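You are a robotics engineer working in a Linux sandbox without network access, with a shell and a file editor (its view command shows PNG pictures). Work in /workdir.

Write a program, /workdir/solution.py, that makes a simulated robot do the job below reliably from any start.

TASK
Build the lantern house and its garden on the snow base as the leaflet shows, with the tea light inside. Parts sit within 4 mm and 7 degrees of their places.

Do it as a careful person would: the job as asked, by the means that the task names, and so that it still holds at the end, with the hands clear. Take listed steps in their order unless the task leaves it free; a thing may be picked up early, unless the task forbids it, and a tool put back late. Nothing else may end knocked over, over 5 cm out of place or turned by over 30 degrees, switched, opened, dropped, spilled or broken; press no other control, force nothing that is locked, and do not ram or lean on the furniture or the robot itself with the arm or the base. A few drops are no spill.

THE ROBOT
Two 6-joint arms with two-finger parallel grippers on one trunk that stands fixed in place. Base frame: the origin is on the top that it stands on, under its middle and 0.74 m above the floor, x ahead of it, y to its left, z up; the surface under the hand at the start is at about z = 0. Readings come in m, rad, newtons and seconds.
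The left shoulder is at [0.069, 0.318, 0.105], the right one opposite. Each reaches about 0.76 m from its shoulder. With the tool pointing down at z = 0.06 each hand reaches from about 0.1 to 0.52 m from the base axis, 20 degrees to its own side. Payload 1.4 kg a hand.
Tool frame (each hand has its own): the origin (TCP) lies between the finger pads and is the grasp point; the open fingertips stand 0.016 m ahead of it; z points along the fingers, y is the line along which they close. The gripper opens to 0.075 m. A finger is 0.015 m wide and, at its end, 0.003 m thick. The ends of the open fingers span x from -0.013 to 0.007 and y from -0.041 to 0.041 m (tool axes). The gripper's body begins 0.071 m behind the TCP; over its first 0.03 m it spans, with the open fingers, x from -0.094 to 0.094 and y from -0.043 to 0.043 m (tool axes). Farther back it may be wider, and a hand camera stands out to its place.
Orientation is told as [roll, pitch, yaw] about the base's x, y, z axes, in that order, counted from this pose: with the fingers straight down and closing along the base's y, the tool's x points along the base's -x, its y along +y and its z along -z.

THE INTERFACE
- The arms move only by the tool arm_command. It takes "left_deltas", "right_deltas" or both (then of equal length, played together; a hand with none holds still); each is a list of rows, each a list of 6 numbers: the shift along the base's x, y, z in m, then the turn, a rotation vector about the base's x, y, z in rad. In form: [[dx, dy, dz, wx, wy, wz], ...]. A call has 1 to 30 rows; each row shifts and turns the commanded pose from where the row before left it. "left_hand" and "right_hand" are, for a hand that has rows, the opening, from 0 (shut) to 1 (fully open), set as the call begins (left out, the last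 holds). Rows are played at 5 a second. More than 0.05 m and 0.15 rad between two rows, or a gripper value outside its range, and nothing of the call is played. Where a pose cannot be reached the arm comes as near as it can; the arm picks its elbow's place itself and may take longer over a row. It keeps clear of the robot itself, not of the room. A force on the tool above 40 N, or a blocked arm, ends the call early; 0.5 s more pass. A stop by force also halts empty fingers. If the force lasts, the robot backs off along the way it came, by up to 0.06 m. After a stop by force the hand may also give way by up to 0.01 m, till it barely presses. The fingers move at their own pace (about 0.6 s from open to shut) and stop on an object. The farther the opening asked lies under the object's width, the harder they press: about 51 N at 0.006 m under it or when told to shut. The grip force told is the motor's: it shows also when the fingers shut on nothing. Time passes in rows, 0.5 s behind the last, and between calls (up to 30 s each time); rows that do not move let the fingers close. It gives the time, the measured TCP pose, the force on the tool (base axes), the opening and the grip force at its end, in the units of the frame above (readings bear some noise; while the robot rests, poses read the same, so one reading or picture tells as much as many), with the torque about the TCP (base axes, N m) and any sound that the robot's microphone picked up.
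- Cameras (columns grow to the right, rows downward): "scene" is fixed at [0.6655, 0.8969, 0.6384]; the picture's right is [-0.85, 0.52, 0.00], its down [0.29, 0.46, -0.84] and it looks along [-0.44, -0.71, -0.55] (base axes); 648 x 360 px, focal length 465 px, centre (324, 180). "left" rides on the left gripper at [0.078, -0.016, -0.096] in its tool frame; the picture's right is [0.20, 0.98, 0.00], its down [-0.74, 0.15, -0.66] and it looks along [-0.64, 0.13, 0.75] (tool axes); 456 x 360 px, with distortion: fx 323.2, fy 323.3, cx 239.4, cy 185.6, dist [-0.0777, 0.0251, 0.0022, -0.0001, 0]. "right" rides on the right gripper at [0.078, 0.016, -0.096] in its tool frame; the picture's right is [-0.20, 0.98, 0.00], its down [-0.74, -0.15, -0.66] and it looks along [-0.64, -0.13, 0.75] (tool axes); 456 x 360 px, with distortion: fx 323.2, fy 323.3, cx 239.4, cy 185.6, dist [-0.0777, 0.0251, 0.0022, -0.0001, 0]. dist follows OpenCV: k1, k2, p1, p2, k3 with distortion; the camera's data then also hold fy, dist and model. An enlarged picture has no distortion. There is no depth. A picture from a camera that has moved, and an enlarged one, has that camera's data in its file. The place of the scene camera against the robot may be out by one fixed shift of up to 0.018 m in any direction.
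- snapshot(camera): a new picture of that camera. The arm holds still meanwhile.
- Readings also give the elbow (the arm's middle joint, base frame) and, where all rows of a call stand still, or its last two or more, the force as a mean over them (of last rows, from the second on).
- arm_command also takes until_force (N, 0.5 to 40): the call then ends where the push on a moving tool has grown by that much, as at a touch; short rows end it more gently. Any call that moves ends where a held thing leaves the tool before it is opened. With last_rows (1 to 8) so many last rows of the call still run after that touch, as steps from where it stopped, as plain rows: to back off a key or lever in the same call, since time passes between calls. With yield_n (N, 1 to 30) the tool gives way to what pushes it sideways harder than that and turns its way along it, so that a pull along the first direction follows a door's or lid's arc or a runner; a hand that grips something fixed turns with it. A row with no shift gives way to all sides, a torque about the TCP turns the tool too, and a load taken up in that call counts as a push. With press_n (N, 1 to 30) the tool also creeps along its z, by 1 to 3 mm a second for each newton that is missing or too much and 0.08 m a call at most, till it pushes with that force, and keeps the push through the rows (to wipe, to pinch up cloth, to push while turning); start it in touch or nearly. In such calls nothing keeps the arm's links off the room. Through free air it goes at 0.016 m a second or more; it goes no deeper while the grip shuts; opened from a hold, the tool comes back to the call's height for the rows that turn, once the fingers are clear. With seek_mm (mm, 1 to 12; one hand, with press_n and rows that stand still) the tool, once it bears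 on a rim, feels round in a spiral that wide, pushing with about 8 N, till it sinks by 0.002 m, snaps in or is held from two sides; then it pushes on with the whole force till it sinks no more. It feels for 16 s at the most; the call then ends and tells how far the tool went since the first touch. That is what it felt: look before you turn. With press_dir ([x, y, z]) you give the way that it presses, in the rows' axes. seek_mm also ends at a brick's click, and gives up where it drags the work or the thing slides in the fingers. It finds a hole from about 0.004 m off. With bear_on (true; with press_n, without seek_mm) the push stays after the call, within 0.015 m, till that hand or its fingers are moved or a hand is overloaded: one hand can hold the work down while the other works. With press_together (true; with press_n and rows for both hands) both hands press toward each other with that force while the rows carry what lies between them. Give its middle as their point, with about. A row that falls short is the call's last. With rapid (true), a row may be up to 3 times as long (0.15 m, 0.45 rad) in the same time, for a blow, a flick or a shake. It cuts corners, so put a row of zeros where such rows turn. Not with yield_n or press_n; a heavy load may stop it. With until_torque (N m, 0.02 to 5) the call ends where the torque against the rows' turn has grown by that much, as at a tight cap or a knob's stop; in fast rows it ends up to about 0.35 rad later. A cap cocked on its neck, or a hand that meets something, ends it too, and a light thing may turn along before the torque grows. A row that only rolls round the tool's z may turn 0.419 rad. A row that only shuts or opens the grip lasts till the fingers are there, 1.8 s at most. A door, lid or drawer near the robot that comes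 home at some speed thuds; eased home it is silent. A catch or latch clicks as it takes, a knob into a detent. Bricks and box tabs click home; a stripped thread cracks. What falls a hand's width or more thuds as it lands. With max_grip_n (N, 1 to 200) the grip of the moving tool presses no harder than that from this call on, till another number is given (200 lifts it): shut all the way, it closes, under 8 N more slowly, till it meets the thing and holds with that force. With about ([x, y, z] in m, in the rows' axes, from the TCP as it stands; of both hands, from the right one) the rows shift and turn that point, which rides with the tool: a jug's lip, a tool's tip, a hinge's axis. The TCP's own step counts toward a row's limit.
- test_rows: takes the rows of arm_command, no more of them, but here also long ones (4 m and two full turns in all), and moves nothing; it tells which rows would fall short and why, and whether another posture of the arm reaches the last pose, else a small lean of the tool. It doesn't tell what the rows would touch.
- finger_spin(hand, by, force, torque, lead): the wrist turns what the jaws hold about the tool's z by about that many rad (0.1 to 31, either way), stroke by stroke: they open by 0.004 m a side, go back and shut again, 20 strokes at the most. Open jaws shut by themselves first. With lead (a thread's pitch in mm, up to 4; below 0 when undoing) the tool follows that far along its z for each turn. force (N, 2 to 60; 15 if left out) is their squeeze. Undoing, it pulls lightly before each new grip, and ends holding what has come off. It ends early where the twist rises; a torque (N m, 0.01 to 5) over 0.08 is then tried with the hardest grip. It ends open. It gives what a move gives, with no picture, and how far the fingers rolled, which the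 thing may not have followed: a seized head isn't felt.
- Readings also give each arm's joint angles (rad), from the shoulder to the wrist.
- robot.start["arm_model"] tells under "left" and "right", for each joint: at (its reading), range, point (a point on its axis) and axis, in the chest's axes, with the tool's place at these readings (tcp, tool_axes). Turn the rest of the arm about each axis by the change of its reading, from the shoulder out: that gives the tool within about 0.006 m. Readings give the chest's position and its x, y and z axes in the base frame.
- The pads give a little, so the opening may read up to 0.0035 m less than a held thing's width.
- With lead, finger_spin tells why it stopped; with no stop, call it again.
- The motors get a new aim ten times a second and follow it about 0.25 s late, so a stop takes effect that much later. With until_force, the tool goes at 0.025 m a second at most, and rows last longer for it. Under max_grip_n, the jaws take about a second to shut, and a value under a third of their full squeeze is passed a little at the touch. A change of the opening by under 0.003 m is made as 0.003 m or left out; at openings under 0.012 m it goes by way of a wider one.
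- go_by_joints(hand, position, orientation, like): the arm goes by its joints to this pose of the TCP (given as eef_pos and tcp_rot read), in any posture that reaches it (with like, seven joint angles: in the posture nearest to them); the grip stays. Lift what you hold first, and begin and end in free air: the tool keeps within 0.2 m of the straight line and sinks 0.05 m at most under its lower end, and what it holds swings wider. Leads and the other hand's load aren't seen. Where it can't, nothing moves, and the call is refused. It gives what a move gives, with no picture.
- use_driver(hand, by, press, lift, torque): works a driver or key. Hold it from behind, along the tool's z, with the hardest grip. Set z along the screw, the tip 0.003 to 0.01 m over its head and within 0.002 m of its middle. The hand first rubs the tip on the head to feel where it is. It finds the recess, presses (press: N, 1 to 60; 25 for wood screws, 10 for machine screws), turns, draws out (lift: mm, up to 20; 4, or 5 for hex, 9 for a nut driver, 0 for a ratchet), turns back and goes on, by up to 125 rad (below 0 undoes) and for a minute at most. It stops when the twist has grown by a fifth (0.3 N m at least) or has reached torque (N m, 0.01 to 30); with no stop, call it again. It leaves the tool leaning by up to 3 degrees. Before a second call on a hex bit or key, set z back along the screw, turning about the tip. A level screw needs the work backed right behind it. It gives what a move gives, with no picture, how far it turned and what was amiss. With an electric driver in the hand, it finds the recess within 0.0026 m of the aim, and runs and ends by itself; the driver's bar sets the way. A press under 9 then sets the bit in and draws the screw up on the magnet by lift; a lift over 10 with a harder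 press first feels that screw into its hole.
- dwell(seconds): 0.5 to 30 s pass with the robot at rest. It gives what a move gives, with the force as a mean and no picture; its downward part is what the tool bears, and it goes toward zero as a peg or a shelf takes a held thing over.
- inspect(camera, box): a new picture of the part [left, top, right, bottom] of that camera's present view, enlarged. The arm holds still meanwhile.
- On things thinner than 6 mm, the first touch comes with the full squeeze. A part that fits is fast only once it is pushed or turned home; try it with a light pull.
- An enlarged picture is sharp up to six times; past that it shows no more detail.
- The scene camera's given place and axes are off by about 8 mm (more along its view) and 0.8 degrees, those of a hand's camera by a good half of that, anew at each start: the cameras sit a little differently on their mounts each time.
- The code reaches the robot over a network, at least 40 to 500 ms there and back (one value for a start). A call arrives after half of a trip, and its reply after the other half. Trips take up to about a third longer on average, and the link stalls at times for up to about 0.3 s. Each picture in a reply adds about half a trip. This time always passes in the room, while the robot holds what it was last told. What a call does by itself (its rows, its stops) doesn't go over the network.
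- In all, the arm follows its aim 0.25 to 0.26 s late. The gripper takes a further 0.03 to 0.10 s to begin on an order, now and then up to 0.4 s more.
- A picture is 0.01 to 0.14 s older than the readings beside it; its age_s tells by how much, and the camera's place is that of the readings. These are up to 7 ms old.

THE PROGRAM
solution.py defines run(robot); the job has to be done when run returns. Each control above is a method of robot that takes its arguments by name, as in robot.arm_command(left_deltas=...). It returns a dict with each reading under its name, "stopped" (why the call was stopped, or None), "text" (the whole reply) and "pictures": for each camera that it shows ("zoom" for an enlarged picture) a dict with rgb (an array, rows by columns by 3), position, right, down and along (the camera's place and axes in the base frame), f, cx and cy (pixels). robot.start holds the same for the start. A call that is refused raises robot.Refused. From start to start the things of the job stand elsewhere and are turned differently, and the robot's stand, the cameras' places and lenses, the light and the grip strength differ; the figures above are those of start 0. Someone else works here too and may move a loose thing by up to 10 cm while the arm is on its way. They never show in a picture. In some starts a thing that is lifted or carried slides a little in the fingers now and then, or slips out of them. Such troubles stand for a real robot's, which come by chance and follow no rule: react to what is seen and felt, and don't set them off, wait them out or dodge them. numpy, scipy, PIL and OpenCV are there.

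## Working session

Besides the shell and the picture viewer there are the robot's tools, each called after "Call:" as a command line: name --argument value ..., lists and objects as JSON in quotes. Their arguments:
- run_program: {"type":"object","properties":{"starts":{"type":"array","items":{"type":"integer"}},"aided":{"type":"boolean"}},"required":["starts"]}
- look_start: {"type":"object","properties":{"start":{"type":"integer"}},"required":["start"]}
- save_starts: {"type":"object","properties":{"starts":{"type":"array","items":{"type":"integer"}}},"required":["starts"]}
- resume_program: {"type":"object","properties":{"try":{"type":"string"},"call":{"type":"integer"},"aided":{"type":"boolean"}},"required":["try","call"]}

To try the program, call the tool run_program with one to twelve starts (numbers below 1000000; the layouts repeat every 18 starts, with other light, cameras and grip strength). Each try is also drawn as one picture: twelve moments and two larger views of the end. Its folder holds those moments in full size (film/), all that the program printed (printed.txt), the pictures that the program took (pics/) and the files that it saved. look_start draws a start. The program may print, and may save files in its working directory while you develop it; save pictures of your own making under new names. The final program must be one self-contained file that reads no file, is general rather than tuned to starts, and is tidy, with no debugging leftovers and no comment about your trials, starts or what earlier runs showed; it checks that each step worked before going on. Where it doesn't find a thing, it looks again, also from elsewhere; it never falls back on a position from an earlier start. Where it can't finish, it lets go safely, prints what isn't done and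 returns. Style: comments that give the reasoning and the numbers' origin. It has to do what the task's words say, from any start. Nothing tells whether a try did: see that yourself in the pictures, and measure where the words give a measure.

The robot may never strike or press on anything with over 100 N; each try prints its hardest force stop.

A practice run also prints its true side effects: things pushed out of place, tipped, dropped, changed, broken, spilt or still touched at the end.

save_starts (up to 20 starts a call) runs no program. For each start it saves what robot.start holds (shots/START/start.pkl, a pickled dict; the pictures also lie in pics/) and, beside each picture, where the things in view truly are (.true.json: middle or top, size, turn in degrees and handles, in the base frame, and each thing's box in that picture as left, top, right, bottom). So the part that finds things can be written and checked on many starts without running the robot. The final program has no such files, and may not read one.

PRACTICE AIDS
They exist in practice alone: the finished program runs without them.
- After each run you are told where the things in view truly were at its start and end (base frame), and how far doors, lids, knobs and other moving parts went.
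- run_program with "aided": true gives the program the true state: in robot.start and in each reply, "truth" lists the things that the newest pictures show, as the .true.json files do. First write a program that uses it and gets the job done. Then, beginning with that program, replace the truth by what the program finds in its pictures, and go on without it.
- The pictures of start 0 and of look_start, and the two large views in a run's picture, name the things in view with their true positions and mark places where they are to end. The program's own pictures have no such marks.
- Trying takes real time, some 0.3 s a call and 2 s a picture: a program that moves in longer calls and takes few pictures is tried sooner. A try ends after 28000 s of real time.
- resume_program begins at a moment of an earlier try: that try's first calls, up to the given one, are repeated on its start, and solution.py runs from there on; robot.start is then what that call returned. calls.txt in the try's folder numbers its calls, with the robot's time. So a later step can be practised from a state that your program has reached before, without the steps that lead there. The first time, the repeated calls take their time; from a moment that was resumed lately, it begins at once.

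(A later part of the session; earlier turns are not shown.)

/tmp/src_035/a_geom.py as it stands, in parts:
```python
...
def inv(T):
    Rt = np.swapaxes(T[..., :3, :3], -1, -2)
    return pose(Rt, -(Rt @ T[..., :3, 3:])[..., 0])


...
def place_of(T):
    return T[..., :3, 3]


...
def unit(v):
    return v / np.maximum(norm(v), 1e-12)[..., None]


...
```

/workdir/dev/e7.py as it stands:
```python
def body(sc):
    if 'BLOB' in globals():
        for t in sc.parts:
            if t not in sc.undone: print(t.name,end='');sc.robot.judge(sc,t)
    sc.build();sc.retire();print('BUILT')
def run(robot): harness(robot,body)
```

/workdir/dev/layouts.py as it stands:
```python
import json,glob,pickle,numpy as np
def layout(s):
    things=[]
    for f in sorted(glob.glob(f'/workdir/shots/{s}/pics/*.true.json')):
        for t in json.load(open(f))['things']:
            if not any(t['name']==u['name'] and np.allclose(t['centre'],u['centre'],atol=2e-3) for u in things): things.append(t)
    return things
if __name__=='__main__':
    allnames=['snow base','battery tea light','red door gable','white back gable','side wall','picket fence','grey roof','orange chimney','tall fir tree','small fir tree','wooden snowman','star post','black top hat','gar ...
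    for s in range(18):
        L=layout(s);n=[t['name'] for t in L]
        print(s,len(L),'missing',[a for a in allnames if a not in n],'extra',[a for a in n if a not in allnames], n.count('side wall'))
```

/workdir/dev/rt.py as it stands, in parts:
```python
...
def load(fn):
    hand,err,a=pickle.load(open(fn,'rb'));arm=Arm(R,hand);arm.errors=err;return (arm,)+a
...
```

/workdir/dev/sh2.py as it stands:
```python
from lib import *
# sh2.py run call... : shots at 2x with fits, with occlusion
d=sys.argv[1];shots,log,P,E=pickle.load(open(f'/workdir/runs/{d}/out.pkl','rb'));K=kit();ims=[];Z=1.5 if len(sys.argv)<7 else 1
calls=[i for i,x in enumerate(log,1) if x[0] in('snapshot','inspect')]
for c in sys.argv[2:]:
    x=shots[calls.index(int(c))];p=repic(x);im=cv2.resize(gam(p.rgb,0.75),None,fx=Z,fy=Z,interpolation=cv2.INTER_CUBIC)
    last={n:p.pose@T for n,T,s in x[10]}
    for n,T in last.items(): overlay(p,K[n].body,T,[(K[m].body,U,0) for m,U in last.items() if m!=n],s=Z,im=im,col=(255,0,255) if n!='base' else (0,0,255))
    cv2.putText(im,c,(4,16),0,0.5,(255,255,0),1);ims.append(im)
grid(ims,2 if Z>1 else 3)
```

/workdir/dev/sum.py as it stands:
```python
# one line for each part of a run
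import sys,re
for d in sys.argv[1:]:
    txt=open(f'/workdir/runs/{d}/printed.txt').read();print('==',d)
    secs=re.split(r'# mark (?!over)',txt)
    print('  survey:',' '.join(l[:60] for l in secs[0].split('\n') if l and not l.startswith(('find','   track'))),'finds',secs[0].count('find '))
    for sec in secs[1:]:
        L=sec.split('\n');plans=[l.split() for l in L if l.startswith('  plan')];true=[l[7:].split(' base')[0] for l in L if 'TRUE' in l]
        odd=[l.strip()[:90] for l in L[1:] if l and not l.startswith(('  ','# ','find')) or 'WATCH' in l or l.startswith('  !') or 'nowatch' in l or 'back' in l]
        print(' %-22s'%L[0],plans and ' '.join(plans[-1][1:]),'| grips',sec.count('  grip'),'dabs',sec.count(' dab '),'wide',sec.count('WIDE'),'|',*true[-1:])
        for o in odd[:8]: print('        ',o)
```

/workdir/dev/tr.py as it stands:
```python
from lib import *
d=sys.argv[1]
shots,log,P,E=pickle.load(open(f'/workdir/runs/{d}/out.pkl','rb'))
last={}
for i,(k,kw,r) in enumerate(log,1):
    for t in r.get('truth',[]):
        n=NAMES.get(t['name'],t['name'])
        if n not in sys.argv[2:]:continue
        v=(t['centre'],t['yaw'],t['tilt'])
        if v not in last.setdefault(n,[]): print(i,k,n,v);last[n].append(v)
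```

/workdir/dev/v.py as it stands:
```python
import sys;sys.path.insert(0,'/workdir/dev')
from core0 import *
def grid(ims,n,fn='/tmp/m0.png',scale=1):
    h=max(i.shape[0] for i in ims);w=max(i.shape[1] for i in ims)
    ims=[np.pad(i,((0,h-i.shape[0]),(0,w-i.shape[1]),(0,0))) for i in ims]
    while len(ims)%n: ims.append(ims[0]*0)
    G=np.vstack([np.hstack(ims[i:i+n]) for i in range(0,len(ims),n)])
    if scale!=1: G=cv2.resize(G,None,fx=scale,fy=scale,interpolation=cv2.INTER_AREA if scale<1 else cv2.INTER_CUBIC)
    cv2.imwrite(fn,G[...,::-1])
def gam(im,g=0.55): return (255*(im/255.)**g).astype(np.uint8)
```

```bash
cd /workdir; python dev/sum.py 037_start54 037_start56 037_start58 037_start60 037_start63 037_start65 037_start67 037_start70 | cut -c1-150 | grep -v "dabs [12] wide 0" 
```

```text
== 037_start54
  survey:  finds 9
 tea light 55 92        left 2.6 0 5 | grips 1 dabs 3 wide 0 | [ 0.  1. -0.] foot 0.013 tilt 0 yaw -56
 white gable 174 140    left 3.5 1 -30 | grips 1 dabs 3 wide 0 | [ 0.  0. -0.] foot 0.011 tilt 0 yaw 0
 roof 206 154           left 2.7 0 -15 | grips 1 dabs 1 wide 1 | [-0.  2.  1.] foot 0.073 tilt 0 yaw 90
 chimney 233 167        left 2.0 0 -35 | grips 2 dabs 2 wide 4 | [0. 1. 0.] foot 0.141 tilt 0 yaw 15
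         ! 241 None ["left hand out of reach, approached as far as the arm can: row 4 (row 4: the a
         the left arm stopped: a pose was out of reach; trying again
         ! 250 None ["left hand out of reach, approached as far as the arm can: row 9 (row 9: the a
         the left arm stopped: a pose was out of reach; trying again
         WATCH 264 chimney (array([0.033, 0.16 , 0.021]), 0) -> [0.033 0.159 0.021] 4 -120.0
         the left arm finds no free way; trying again
         the left arm finds no free way; trying again
         the left arm finds no free way; trying again
 tall tree 323 254      left 12.3 1 -5 | grips 1 dabs 0 wide 3 |
         ! 335 stopped in row 6 (left hand): the held thing left the tool; the commanded pose is no
         the left arm stopped: stopped in row 6 (left hand): the held thing left the tool; the comm
         WATCH 362 roof (array([0.271, 0.305, 0.113]), 0) -> [0.273 0.307 0.113] 0 -49.0
         the tall tree is nowhere to be seen; trying again
         the tall tree is not where it was; trying again
         the tall tree is nowhere to be seen; trying again
         WATCH 463 white gable (array([0.24 , 0.279, 0.07 ]), 0) -> [0.193 0.218 0.015] 102 147.0
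         WATCH 463 roof (array([0.273, 0.307, 0.113]), 0) -> [0.212 0.211 0.054] 14 -48.0
== 037_start56
  survey:  finds 9
 tea light 54 92        left 3.9 0 10 | grips 1 dabs 1 wide 1 | [ 0. -0.  0.] foot 0.013 tilt 0 yaw -62
 red gable 138 127      left 3.3 1 -25 | grips 1 dabs 4 wide 0 | [ 0.  0. -0.] foot 0.011 tilt 0 yaw 180
 tall tree 263 183      left 1.1 0 15 | grips 1 dabs 1 wide 1 | [ 0.  0. -0.] foot 0.01 tilt 0 yaw 56
         WATCH 303 small tree (array([-0.039,  0.102,  0.038]), 0) -> [-0.037  0.104  0.038] 1 -56.
 star 325 206           left 2.1 0 20 | grips 1 dabs 1 wide 2 | [-0.  0.  1.] foot 0.01 tilt 0 yaw 0
 snowman 354 219        left 0.8 0 15 | grips 1 dabs 0 wide 0 |
== 037_start58
  survey:  finds 9
 tea light 56 105       right 4.1 0 5 | grips 1 dabs 1 wide 4 | [1. 0. 0.] foot 0.013 tilt 0 yaw -59
         WATCH 67 tea light (array([0.478, 0.017, 0.019]), 0) -> [0.477 0.015 0.021] 0 -135.0
 roof 203 160           right 2.2 0 -20 | grips 1 dabs 14 wide 24 |
         WATCH 229 red gable (array([ 0.278, -0.06 ,  0.07 ]), 0) -> [ 0.281 -0.06   0.07 ] 3 -88.0
         WATCH 250 red gable (array([ 0.281, -0.06 ,  0.07 ]), 3) -> [ 0.278 -0.06   0.07 ] 0 -88.0
         WATCH 258 red gable (array([ 0.278, -0.06 ,  0.07 ]), 0) -> [ 0.281 -0.06   0.07 ] 3 -88.0
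         WATCH 273 red gable (array([ 0.281, -0.06 ,  0.07 ]), 3) -> [ 0.284 -0.058  0.071] 6 -88.0
         WATCH 273 white gable (array([ 0.362, -0.057,  0.07 ]), 0) -> [ 0.367 -0.057  0.07 ] 5 -88
         WATCH 273 left wall (array([ 0.318, -0.016,  0.047]), 0) -> [ 0.322 -0.015  0.05 ] 6 2.0
         WATCH 273 right wall (array([ 0.322, -0.101,  0.047]), 0) -> [ 0.325 -0.1    0.05 ] 6 2.0
         WATCH 276 red gable (array([ 0.284, -0.058,  0.071]), 6) -> [ 0.278 -0.06   0.07 ] 0 -88.0
== 037_start60
  survey:  finds 9
 tea light 59 103       left 2.7 0 5 | grips 1 dabs 1 wide 1 | [-0. -1.  0.] foot 0.013 tilt 0 yaw -66
 right wall 117 122     left 0.7 0 -5 | grips 1 dabs 6 wide 0 | [ 0. -0.  1.] foot 0.011 tilt 0 yaw -180
 roof 220 163           left 2.0 0 -15 | grips 1 dabs 1 wide 1 | [-0. -1.  1.] foot 0.073 tilt 0 yaw -90
 tall tree 275 191      left 1.1 0 15 | grips 1 dabs 3 wide 4 | [ 0.  0. -0.] foot 0.01 tilt 0 yaw -66
         the tall tree has slid in the fingers; trying again
 small tree 320 208     right 13.9 1 -20 | grips 1 dabs 17 wide 16 |
         RuntimeError: too long
         cpu 260 calls 471 pics 167
== 037_start63
  survey:  finds 9
 tea light 51 101       right 2.8 0 5 | grips 1 dabs 1 wide 1 | [ 1. -1. -0.] foot 0.013 tilt 0 yaw 177
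         WATCH 149 red gable (array([0.376, 0.267, 0.066]), 8) -> [0.377 0.267 0.066] 3 -66.0
         WATCH 149 white gable (array([0.433, 0.29 , 0.066]), 0) -> [0.43  0.29  0.066] 0 -67.0
         WATCH 149 fence (array([0.23 , 0.207, 0.029]), 0) -> [0.228 0.204 0.029] 0 -67.0
         WATCH 149 rack (array([0.336, 0.251, 0.008]), 0) -> [0.334 0.249 0.008] 0 -67.0
 chimney 227 176        right 1.5 0 -30 | grips 1 dabs 1 wide 1 | [0. 1. 1.] foot 0.141 tilt 0 yaw -15
 tall tree 255 188      right 3.2 0 35 | grips 1 dabs 1 wide 2 | [ 1.  1. -0.] foot 0.01 tilt 0 yaw -172
 star 319 210           right 4.6 0 -20 | grips 1 dabs 2 wide 1 | [ 0. -0.  0.] foot 0.01 tilt 1 yaw 0
 snowman 348 220        right 0.9 0 10 | grips 1 dabs 1 wide 1 | [-1. -1. -0.] foot 0.01 tilt 0 yaw 0
 fence 386 235          left 2.8 0 -40 | grips 1 dabs 3 wide 0 | [-1.  1.  0.] foot 0.011 tilt 0 yaw 0
 hat 416 249            right 0.7 0 -5 | grips 1 dabs 1 wide 1 | [ 1. -2.  1.] foot 0.076 tilt 2 yaw 119
 end 444 264            [] | grips 0 dabs 0 wide 0 |
         BUILT
         cpu 269 calls 451 pics 162
== 037_start65
  survey:  finds 9
 tea light 59 93        left 2.6 0 0 | grips 1 dabs 3 wide 0 | [-0. -0. -0.] foot 0.013 tilt 0 yaw -82
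 roof 221 153           left 2.8 0 -30 | grips 1 dabs 2 wide 4 | [0. 1. 1.] foot 0.073 tilt 0 yaw -90
         WATCH 226 roof (array([0.362, 0.097, 0.04 ]), 0) -> [0.442 0.144 0.04 ] 0 -47.0
         the roof is not where it was; trying again
         WATCH 248 red gable (array([0.279, 0.323, 0.07 ]), 0) -> [0.281 0.325 0.07 ] 2 141.0
         WATCH 255 right wall (array([0.339, 0.329, 0.047]), 0) -> [0.34  0.331 0.049] 3 -128.0
         WATCH 258 white gable (array([0.332, 0.389, 0.07 ]), 0) -> [0.334 0.391 0.07 ] 3 142.0
         WATCH 262 white gable (array([0.334, 0.391, 0.07 ]), 3) -> [0.332 0.389 0.07 ] 0 142.0
         WATCH 262 right wall (array([0.34 , 0.331, 0.049]), 3) -> [0.339 0.329 0.047] 0 -128.0
         WATCH 291 red gable (array([0.281, 0.325, 0.07 ]), 2) -> [0.279 0.323 0.07 ] 1 142.0
         WATCH 309 tall tree (array([ 0.137, -0.114,  0.055]), 0) -> [ 0.137 -0.111  0.055] 2 -34.0
 star 359 219           left 2.7 0 10 | grips 2 dabs 5 wide 4 | [ 1. -1.  0.] foot 0.01 tilt 2 yaw -1
 snowman 425 246        left 2.7 1 20 PASS True | grips 2 dabs 33 wide 5 | [-1. -0.  0.] foot 0.01 tilt 0 yaw -1
         the snowman does not go into its place; trying again
 hat 603 299            left 0.5 0 -5 | grips 1 dabs 1 wide 1 | [-1. -1.  0.] foot 0.076 tilt 2 yaw 128
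 end 631 317            [] | grips 0 dabs 0 wide 1 |
         BUILT
         cpu 325 calls 643 pics 211
== 037_start67
  survey:  finds 9
 right wall 113 116     left 1.0 0 -10 | grips 1 dabs 3 wide 0 | [ 0. -1.  0.] foot 0.011 tilt 0 yaw -180
 roof 204 158           left 2.3 0 -25 | grips 2 dabs 1 wide 1 | [-0.  0.  1.] foot 0.073 tilt 0 yaw -90
         ! 215 stopped in row 5 (left hand): the held thing left the tool; the commanded pose is no
         the left arm stopped: stopped in row 5 (left hand): the held thing left the tool; the comm
 chimney 245 174        left 2.3 0 30 | grips 1 dabs 1 wide 1 | [0. 2. 1.] foot 0.141 tilt 0 yaw 166
 tall tree 281 195      left 1.6 0 15 | grips 1 dabs 4 wide 0 | [ 1.  2. -0.] foot 0.01 tilt 0 yaw 105
 small tree 320 205     left 1.1 0 5 | grips 1 dabs 3 wide 1 | [ 1. -1.  1.] foot 0.01 tilt 1 yaw 140
         nowatch left
         WATCH 410 star (array([0.351, 0.305, 0.067]), 1) -> [0.348 0.305 0.067] 1 49.0
 fence 418 240          left 1.4 0 -15 | grips 1 dabs 5 wide 0 | [-0.  2.  0.] foot 0.011 tilt 0 yaw 0
         nowatch left
 end 482 263            [] | grips 0 dabs 0 wide 0 |
         BUILT
         cpu 272 calls 492 pics 164
== 037_start70
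  survey:  finds 10
 right wall 111 124     left 1.1 0 -5 | grips 1 dabs 2 wide 1 | [-0.  0.  1.] foot 0.011 tilt 0 yaw 0
 red gable 141 136      left 2.3 1 -10 | grips 1 dabs 3 wide 0 | [-0.  0. -0.] foot 0.011 tilt 0 yaw 0
 roof 203 163           right 4.1 0 -30 | grips 2 dabs 9 wide 17 |
         WATCH 225 red gable (array([0.273, 0.045, 0.07 ]), 0) -> [0.276 0.045 0.07 ] 3 -90.0
         WATCH 231 left wall (array([0.315, 0.088, 0.047]), 0) -> [0.317 0.087 0.049] 3 0.0
         WATCH 231 right wall (array([0.315, 0.003, 0.047]), 0) -> [0.317 0.002 0.049] 3 0.0
         WATCH 244 left wall (array([0.317, 0.087, 0.049]), 3) -> [0.315 0.087 0.047] 0 0.0
         WATCH 244 right wall (array([0.317, 0.002, 0.049]), 3) -> [0.315 0.002 0.047] 0 0.0
         WATCH 258 left wall (array([0.315, 0.087, 0.047]), 0) -> [0.317 0.087 0.049] 3 0.0
         WATCH 258 right wall (array([0.315, 0.002, 0.047]), 0) -> [0.317 0.002 0.049] 3 0.0
         WATCH 263 red gable (array([0.276, 0.045, 0.07 ]), 3) -> [0.273 0.045 0.07 ] 0 -90.0
```

```bash
cd /workdir; sed -n '/# mark roof/,$p' runs/037_start58/printed.txt | head -42 | cut -c1-130; echo; sed -n '/# mark roof/,$p' runs/037_start70/printed.txt | head -36 | cut -c1-130; cd dev; python - <<E
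from lib import *
for d,c in (('037_start58',(203,235)),('037_start70',(203,235))):
    shots,log,P,E=pickle.load(open(f'/workdir/runs/{d}/out.pkl','rb'));print([i for i,x in enumerate(log,1) if x[0] in('snapshot','inspect') and c[0]<=i<=c[1]])
E
```

```text
# mark roof 203 160
  plan right 2.2 0 -20 
   track r roof  0.93 302 [-1.   0.4 -3.2] [-0.1  0.4 -0. ]
  plan right 2.2 0 -20 
   track r roof  0.93 227 [-1.2  0.5 -1.5] [-0.3  0.1  0.1]
  grip [ 0.2 -0.3 -0.9 -0.1 -0.1  0.1] gap 17.7 18.0
  watch 200 0.0 0.92 0.39 [ 0.11  0.94 -0.33] 0.41
   track r base  0.49 43 [-2.8  0.9 -0.2] [-0.  -0.1  0.4]
   track l base  0.86 431 [ 2.1  0.4 -0.9] [ 0.3  0.2 -0.5]
   track l roof  0.91 235 [-4.9  2.   3.5] [-0.2 -0.8  0. ]
   track r roof  0.83 180 [0.  0.  0.5] [ 0.1 -0.1  0.1]
   fused [-3.8  0.3  3.7  0.1 -0.6  0.1] [-1.3  1.7  0.3 -0.2 -0.1  0. ] 3.3
   = foot [-1.6 -1.7 30.9] true-est [-1.  1.  1.] tilt 0 0.1
# mark over roof 217 166
   track r base  0.77 69 [ 0.8 -1.1 -1.7] [-0.3  0.2 -0.2]
   track l base  0.92 349 [ 1.1 -0.1 -0.3] [-0.   0.2 -0. ]
   track l roof  0.87 239 [-0.9  0.8 -0.4] [-0.3 -0.4  0.1]
   track r roof  0.83 182 [-1.5 -0.1  1.9] [ 0.   0.5 -0.1]
   fused [-1.7  0.1  0.8 -0.1 -0.7 -0. ] [-0.7  0.8  0.  -0.2 -0.1  0.1] 1.9
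   = foot [-1.2 -0.5  7.6] true-est [ 0.  0. -0.] tilt 0 0.2
   dab [0. 0. 0.] [4.  0.5 3.3] [ 0.2 -1.   6.5]
   track r base  0.79 58 [-0.9  0.2 -0.2] [-0.   0.1 -0.1]
   track l base  0.74 300 [ 0.2  0.3 -0.1] [-0.1  0.1 -0.1]
   track l roof WIDE 0.87 238 [-8.9 -0.2  1.1] [-0.8  5.2  0.6]
   track r roof  0.79 172 [-1.9 -0.1  0.3] [ 0.3  6.  -0.6]
   fused [-1.8  0.1  0.9 -0.1 -0.7 -0. ] [-0.7  0.6  0.  -0.1 -0.1  0.1] 1.9
   = foot [-3.2 -0.3  5. ] true-est [ 0.  1. -0.] tilt 4 4.5
  WATCH 229 red gable (array([ 0.278, -0.06 ,  0.07 ]), 0) -> [ 0.281 -0.06   0.07 ] 3 -88.0
   track r base  0.82 46 [-1.4  1.2  0.4] [0.1 0.1 0.1]
   track l base  0.77 299 [ 0.7 -0.   0.2] [ 0. -0. -0.]
   track l roof  0.73 193 [-5.1 -0.6  0.3] [-0.1  2.7  1.4]
   track r roof  0.81 171 [-1.6 -0.1  0.4] [-0.2  4.1  0.1]
   fused [-1.   0.   0.5  0.2 -1.   0.4] [-0.  -0.7 -0.2 -0.4 -0.5  1.1] 1.7
   = foot [-2.  -1.   5.4] true-est [-0.  1. -1.] tilt 3 3.5
   dab [0. 0. 0.] [ 4.1 -0.8  3.6] [ 0.  -1.1  8.6]
   track r base  0.73 35 [-0.7 -0.  -0.2] [0.1 0.1 0.2]
   track l base  0.8 334 [-0.1 -0.3  0. ] [ 0.1 -0.1  0. ]
   track l roof  0.8 213 [-9.1 -0.1  0.2] [ 1.5  5.8 -0. ]
   track r roof  0.78 162 [-2.   0.1  0.2] [0.2 6.6 0. ]
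   fused [-1.7  0.3  0.2  0.4 -1.1  0.3] [-0.4 -0.2 -0.5  1.3  0.3 -0.4] 2.4
   = foot [-4.  -0.6  4.7] true-est [ 0.  0. -0.] tilt 5 4.8
   track r base  0.56 18 [0.5 0.2 0.1] [ 0.1  0.1 -0. ]

# mark roof 203 163
  plan left 2.7 0 -20 
   track l roof  0.94 294 [ 0.2  5.  -4. ] [ 0.1  0.3 -0.1]
  plan left 2.9 0 -30 
   track l roof  0.89 229 [-1.2 -0.5  0.7] [ 0.4  0.1 -0.2]
  grip [ 1.2  0.2  1.  -0.1 -0.1 -0.1] gap 17.7 18.0
  watch 111 0.2 0.95 0.33 [-0.28 -0.92 -0.27] 0.25
   track l base WIDE 0.31 34 [-4.5  1.   0.3] [ 0.2 -0.2 -0.5]
   track r base  0.66 306 [-1.7  0.5 -0.3] [-0.   0.1  0.5]
   track r roof  0.82 186 [-1.8 -1.1  0.5] [-0.2 -0.2  0.2]
   track l roof  0.83 175 [0.6 0.  1.6] [-0.2  0.  -0. ]
   fused [-2.1 -0.1  1.6 -0.  -0.2  0. ] [ 0.1 -1.2  0.5 -0.3 -0.1  0.1] 1.3
   = foot [-5.2  2.8 28.2] true-est [ 0. -2.  0.] tilt 0 0.2
# mark over roof 220 170
  WATCH 225 red gable (array([0.273, 0.045, 0.07 ]), 0) -> [0.276 0.045 0.07 ] 3 -90.0
   track l base  0.79 27 [-2.7  1.5 -0.3] [ 0.1  0.1 -0.1]
   track r base  0.68 195 [1.5 0.5 0.3] [-0.1  0.3  0.4]
   track r roof  0.9 207 [-3.3 -0.   0.4] [-0.  -0.2 -0.5]
   track l roof  0.82 173 [-0.4  0.1  0.7] [-0.   0.4 -0.1]
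   fused [-2.8 -0.7  1.6 -0.1 -0.4 -0.2] [-0.7  0.7 -0.8  0.1 -0.2 -0.4] 2.4
   = foot [ 1.6 -1.   8. ] true-est [-0.  1. -1.] tilt 1 0.4
   dab [0. 0. 0.] [ 5.7 -2.1  4.1] [0.7 1.1 6.8]
   track l base  0.59 22 [-2.3 -1.7  0.2] [ 0.3 -0.2  0.1]
   track r base  0.61 169 [ 0.3  0.4 -0.3] [-0.1  0.2  0.1]
   track r roof  0.88 196 [-7.4  1.   0.6] [ 0.6  4.9 -0.7]
   track l roof  0.83 174 [-1.8  0.1  0.4] [-0.3  5.7  0.4]
   fused [-1.4  0.2  0.4  0.  -0.5 -0.1] [-0.  -0.1  0.1 -0.  -0.2 -0.4] 0.9
   = foot [-1.5 -1.2  4.8] true-est [ 1.  1. -0.] tilt 4 3.6
  WATCH 231 left wall (array([0.315, 0.088, 0.047]), 0) -> [0.317 0.087 0.049] 3 0.0
  WATCH 231 right wall (array([0.315, 0.003, 0.047]), 0) -> [0.317 0.002 0.049] 3 0.0
   track l base  0.59 16 [-1.5  1.6 -0.8] [-0.  -0.1 -0.4]
   track r base  0.8 234 [ 0.4  0.4 -0. ] [ 0.   0.  -0.3]
   track r roof  0.89 196 [-3.  -0.6 -0. ] [-0.   2.2 -0.2]
   track l roof  0.82 171 [-0.9  0.   0.2] [ 0.1  3.1 -0.1]
   fused [ 0.3 -0.4 -0.2  0.1 -0.6  0.1] [ 0.  -0.2  0.1 -0.  -0.2 -0.3] 0.9
   = foot [-1.9 -1.3  6.1] true-est [ 2.  1. -1.] tilt 2 2.1
[203, 206, 209, 216, 217, 223, 224, 226, 227, 233, 234]
[203, 206, 209, 219, 220, 226, 227, 229, 230]
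```

```bash
cd /workdir/dev; export OMP_NUM_THREADS=1; python sh2.py 037_start58 223 224 226 227; python tr.py 037_start58 roof 'red gable' 'white gable' | awk '$1>200 && $1<240'; python tr.py 037_start70 roof 'red gable' 'white gable' | awk '$1>200 && $1<240'
```

```text
213 arm_command roof ([0.472, -0.116, 0.062], 95.0, 1)
214 arm_command roof ([0.317, -0.059, 0.144], 92.0, 1)
215 arm_command roof ([0.317, -0.059, 0.144], 92.0, 0)
218 arm_command roof ([0.317, -0.059, 0.12], 92.0, 0)
219 arm_command red gable ([0.279, -0.06, 0.07], -88.0, 1)
219 arm_command roof ([0.318, -0.058, 0.12], 92.0, 0)
220 arm_command red gable ([0.279, -0.06, 0.07], -88.0, 0)
220 arm_command roof ([0.318, -0.059, 0.12], 92.0, 1)
222 arm_command roof ([0.319, -0.059, 0.12], 92.0, 0)
225 arm_command roof ([0.32, -0.058, 0.117], 93.0, 4)
228 arm_command red gable ([0.28, -0.06, 0.07], -88.0, 2)
228 arm_command white gable ([0.363, -0.057, 0.07], -88.0, 1)
228 arm_command roof ([0.321, -0.059, 0.119], 92.0, 1)
229 arm_command red gable ([0.281, -0.06, 0.07], -88.0, 3)
229 arm_command white gable ([0.364, -0.057, 0.07], -88.0, 2)
229 arm_command roof ([0.322, -0.059, 0.119], 92.0, 1)
231 arm_command roof ([0.321, -0.059, 0.118], 92.0, 2)
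232 arm_command white gable ([0.363, -0.057, 0.07], -88.0, 0)
232 arm_command roof ([0.32, -0.059, 0.117], 92.0, 3)
235 arm_command roof ([0.319, -0.059, 0.117], 92.0, 5)
238 arm_command roof ([0.32, -0.059, 0.117], 92.0, 4)
239 arm_command red gable ([0.28, -0.06, 0.07], -88.0, 1)
239 arm_command roof ([0.32, -0.059, 0.117], 91.0, 4)
216 arm_command roof ([0.465, 0.017, 0.067], -86.0, 1)
217 arm_command roof ([0.31, 0.046, 0.141], -90.0, 0)
221 arm_command roof ([0.312, 0.045, 0.119], -90.0, 0)
222 arm_command red gable ([0.274, 0.045, 0.07], -90.0, 1)
222 arm_command roof ([0.313, 0.045, 0.12], -90.0, 0)
223 arm_command red gable ([0.275, 0.045, 0.07], -90.0, 2)
223 arm_command white gable ([0.358, 0.045, 0.07], -90.0, 1)
223 arm_command roof ([0.315, 0.045, 0.12], -90.0, 0)
225 arm_command red gable ([0.276, 0.045, 0.07], -90.0, 3)
225 arm_command white gable ([0.359, 0.045, 0.07], -90.0, 2)
225 arm_command roof ([0.316, 0.045, 0.12], -90.0, 1)
228 arm_command red gable ([0.275, 0.045, 0.07], -90.0, 3)
228 arm_command roof ([0.317, 0.045, 0.117], -90.0, 4)
231 arm_command white gable ([0.359, 0.045, 0.07], -90.0, 3)
231 arm_command roof ([0.318, 0.045, 0.119], -90.0, 1)
232 arm_command red gable ([0.276, 0.045, 0.07], -90.0, 4)
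234 arm_command roof ([0.316, 0.045, 0.119], -90.0, 2)
235 arm_command roof ([0.316, 0.045, 0.118], -90.0, 2)
```

View /tmp/m0.png

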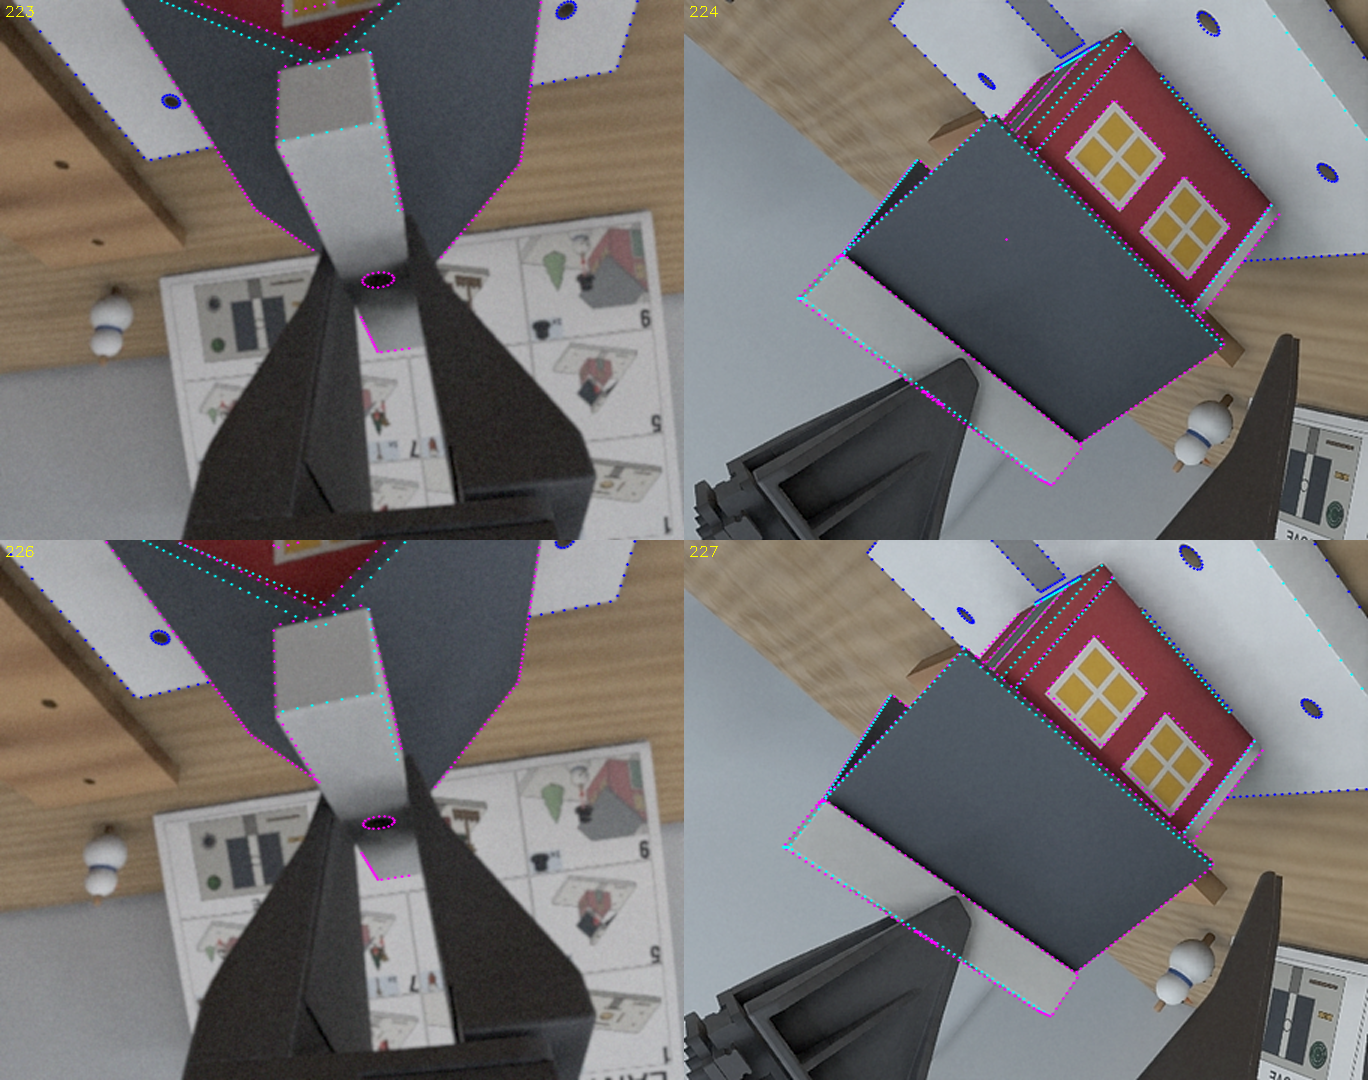

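```bash
cd /workdir/dev; export OMP_NUM_THREADS=1; python - <<E
from lib import *
best=[]
for d in sorted(glob.glob('/workdir/runs/037_*/out.pkl')):
    shots,log,P,E=pickle.load(open(d,'rb'))
    for x in shots:
        for n,T,s in x[10]:
            if n=='roof' and s>0.7:
                e=place_of(inv(T))-[0,0,0.04];u=unit(e)
                best.append((abs(u[0])-u[2],d[-20:-8],x,T))
best.sort(key=lambda b:-b[0]);ims=[]
seen=set()
for sc,d,x,T in best:
    if (d,round(sc,1)) in seen: continue
    seen.add((d,round(sc,1)));print(round(sc,2),d);ims.append(cv2.resize(gam(x[0].astype(np.float32),0.5),None,fx=1.4,fy=1.4))
    if len(ims)==4:break
grid(ims,2)
E
cd ..; sed -n '/# mark small tree/,$p' runs/037_start60/printed.txt | head -40 | cut -c1-130
```

```text
1.0 /037_start58
0.95 /037_start58
0.87 /037_start70
0.84 /037_start70
# mark small tree 320 208
  plan right 13.9 1 -20 
   track r small tree  0.79 108 [-0.2 -1.7 -2.3] [ 0.7  0.2 -0.4]
  plan right 13.9 1 -20 
   track r small tree  0.89 116 [-1.4  0.4 -2.1] [-0.7 -0.1  0. ]
  grip [-0.2 -0.1 -0.1 -0.   0.1  0. ] gap 24.4 26.2
  watch 87 0.67 0.62 0.36 [ 0.09  0.73 -0.68] 0.71
   track r base  0.83 52 [-0.3 -3.5 -1.6] [0.1 0.1 0.3]
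   track l base  0.74 32 [ 1.4 -1.4  4.1] [-0.2 -0.3 -0.5]
   track l small tree  0.73 69 [ 1.6 -0.3 -0.3] [-1.9 -0.5  0. ]
   track r small tree WIDE 0.47 77 [-16.   -2.2  27.5] [ 3.1 10.   4.4]
   fused [-11.4  -7.3  12.9   3.   -5.7   3.6] [-4.4 -0.5  4.6  1.3 -2.7  1.7] 12.3
   = foot [-2.1  4.6 13.4] true-est [ 1. -8.  6.] tilt 1 5.5
   track r base  0.8 55 [-2.  -1.8  4.2] [ 0.2  0.1 -0.2]
   track l base  0.77 27 [-0.  -0.2  0.2] [-0.  -0.  -0.1]
   track l small tree  0.3 32 [-1.5 -8.3  3.4] [-0.8 -2.9 -0. ]
   track r small tree WIDE 0.5 77 [-1.1 -0.2  7. ] [-0.5 -4.1  0.6]
   = foot [-7.1  7.1  6.3] true-est [ 11. -14.  13.] tilt 4 3.7
   track r base  0.8 61 [-1.6 -0.1  0.5] [-0.   0.1  0.7]
   track l base  0.85 28 [ 0.1 -0.1  0.2] [-0.  0.  0.]
   track l small tree WIDE 0.22 31 [-6.3 -6.4 -3.6] [ 0.2 -2.6 -0.1]
   track r small tree WIDE 0.46 74 [7.6 1.1 4.2] [ 3.3 -0.9 -2.6]
   = foot [ 4.9  1.3 12.2] true-est [  7. -11.  21.] tilt 1 4.0
# mark over small tree 341 226
   track r base  0.88 58 [ 0.3 -0.4 -0.2] [ 0.   0.1 -0.1]
   track l base  0.76 35 [ 0.2 -0.3  0.7] [-0.1 -0.  -0.3]
   track l small tree WIDE 0.41 43 [ -7.5  -1.2 -16.6] [24.5 42.1  0.1]
   track r small tree WIDE 0.47 78 [-11.7  -1.7   6.5] [-1.3 -0.1  4.6]
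   = foot [-9.9  8.3  2.5] true-est [ 16. -19.  24.] tilt 3 3.0
   dab [-0.  -0.1  0. ] [ 3.  -0.8 -5.5] [ 0.2 -0.2  0.6]
     on [ 3.9 -0.2 -9.8] [-0.2  0.  -0.4]
     on [  5.8  -2.2 -14.2] [-0.1  0.5  0.1]
   track r base  0.78 36 [-0.6  0.5  0.5] [-0.1  0.   0. ]
   track l base  0.76 35 [-0.2 -0.2  0.5] [-0.1 -0.  -0.1]
   track l small tree  0.11 16 [-0.4 -3.3  2.6] [ 1.9 -0.6 -0. ]
   track r small tree  0.45 68 [-0.3 -0.  -0.1] [ 0.5 -0.  -0. ]
   = foot [  6.5  -0.7 -14.4] true-est [ 16. -19.  24.] tilt 0 0.3
   home False [ 6.5 -0.7 -4.4] [-0.1  0.5  0.1]
   dab [-2.9  2.5 -5.2] [ -2.1   1.3 -10.1] [-0.3  0.6  0.4]
     on [ -1.6   1.8 -15.6] [ 0.3  0.6 -0.4]
```

View /tmp/m0.png

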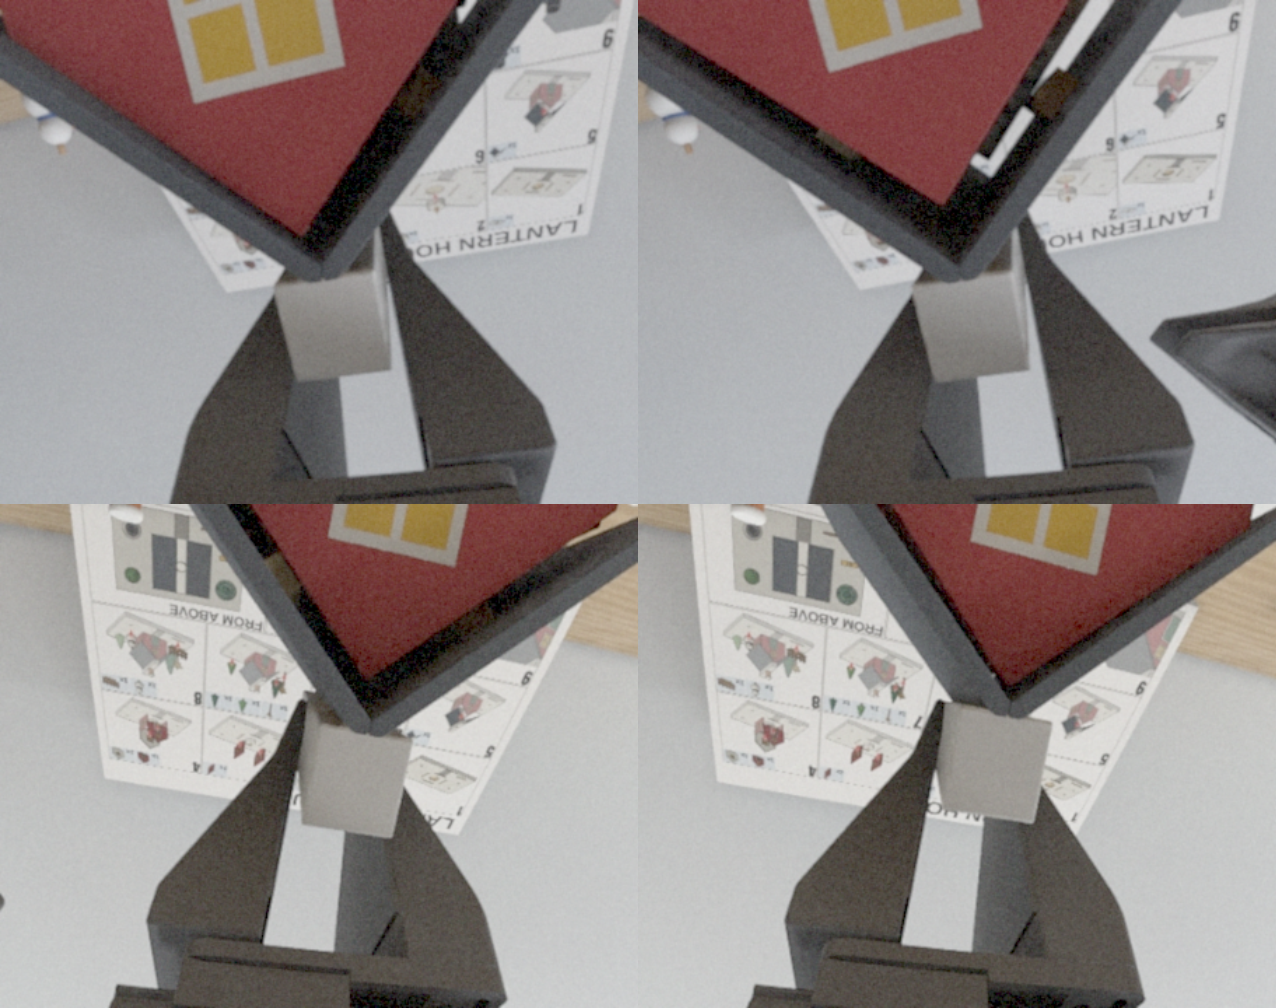

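```bash
cd /workdir; wc -l src/*.py dev/common.py dev/e7.py; ls runs | tail -30; free -m
```

```text
   136 src/a_geom.py
    68 src/b_kin.py
   235 src/c_solid.py
   229 src/d_kit.py
    60 src/d_tool.py
   275 src/e_vision.py
   231 src/f_arm.py
   146 src/g_plan.py
   327 src/h_scene.py
   134 src/i_grasp.py
   512 src/j_job.py
    92 dev/common.py
     6 dev/e7.py
  2451 total
031_start20
031_start39
032_start0
033_start20
033_start23
034_start20
035_start36
035_start38
035_start40
035_start41
035_start45
035_start47
035_start49
035_start51
036_start55
036_start57
036_start59
036_start65
036_start77
036_start83
037_start54
037_start56
037_start58
037_start59
037_start60
037_start61
037_start63
037_start65
037_start67
037_start70
               total        used        free      shared  buff/cache   available
Mem:            3984         374        2789          13        1052        3610
Swap:              0           0           0
```

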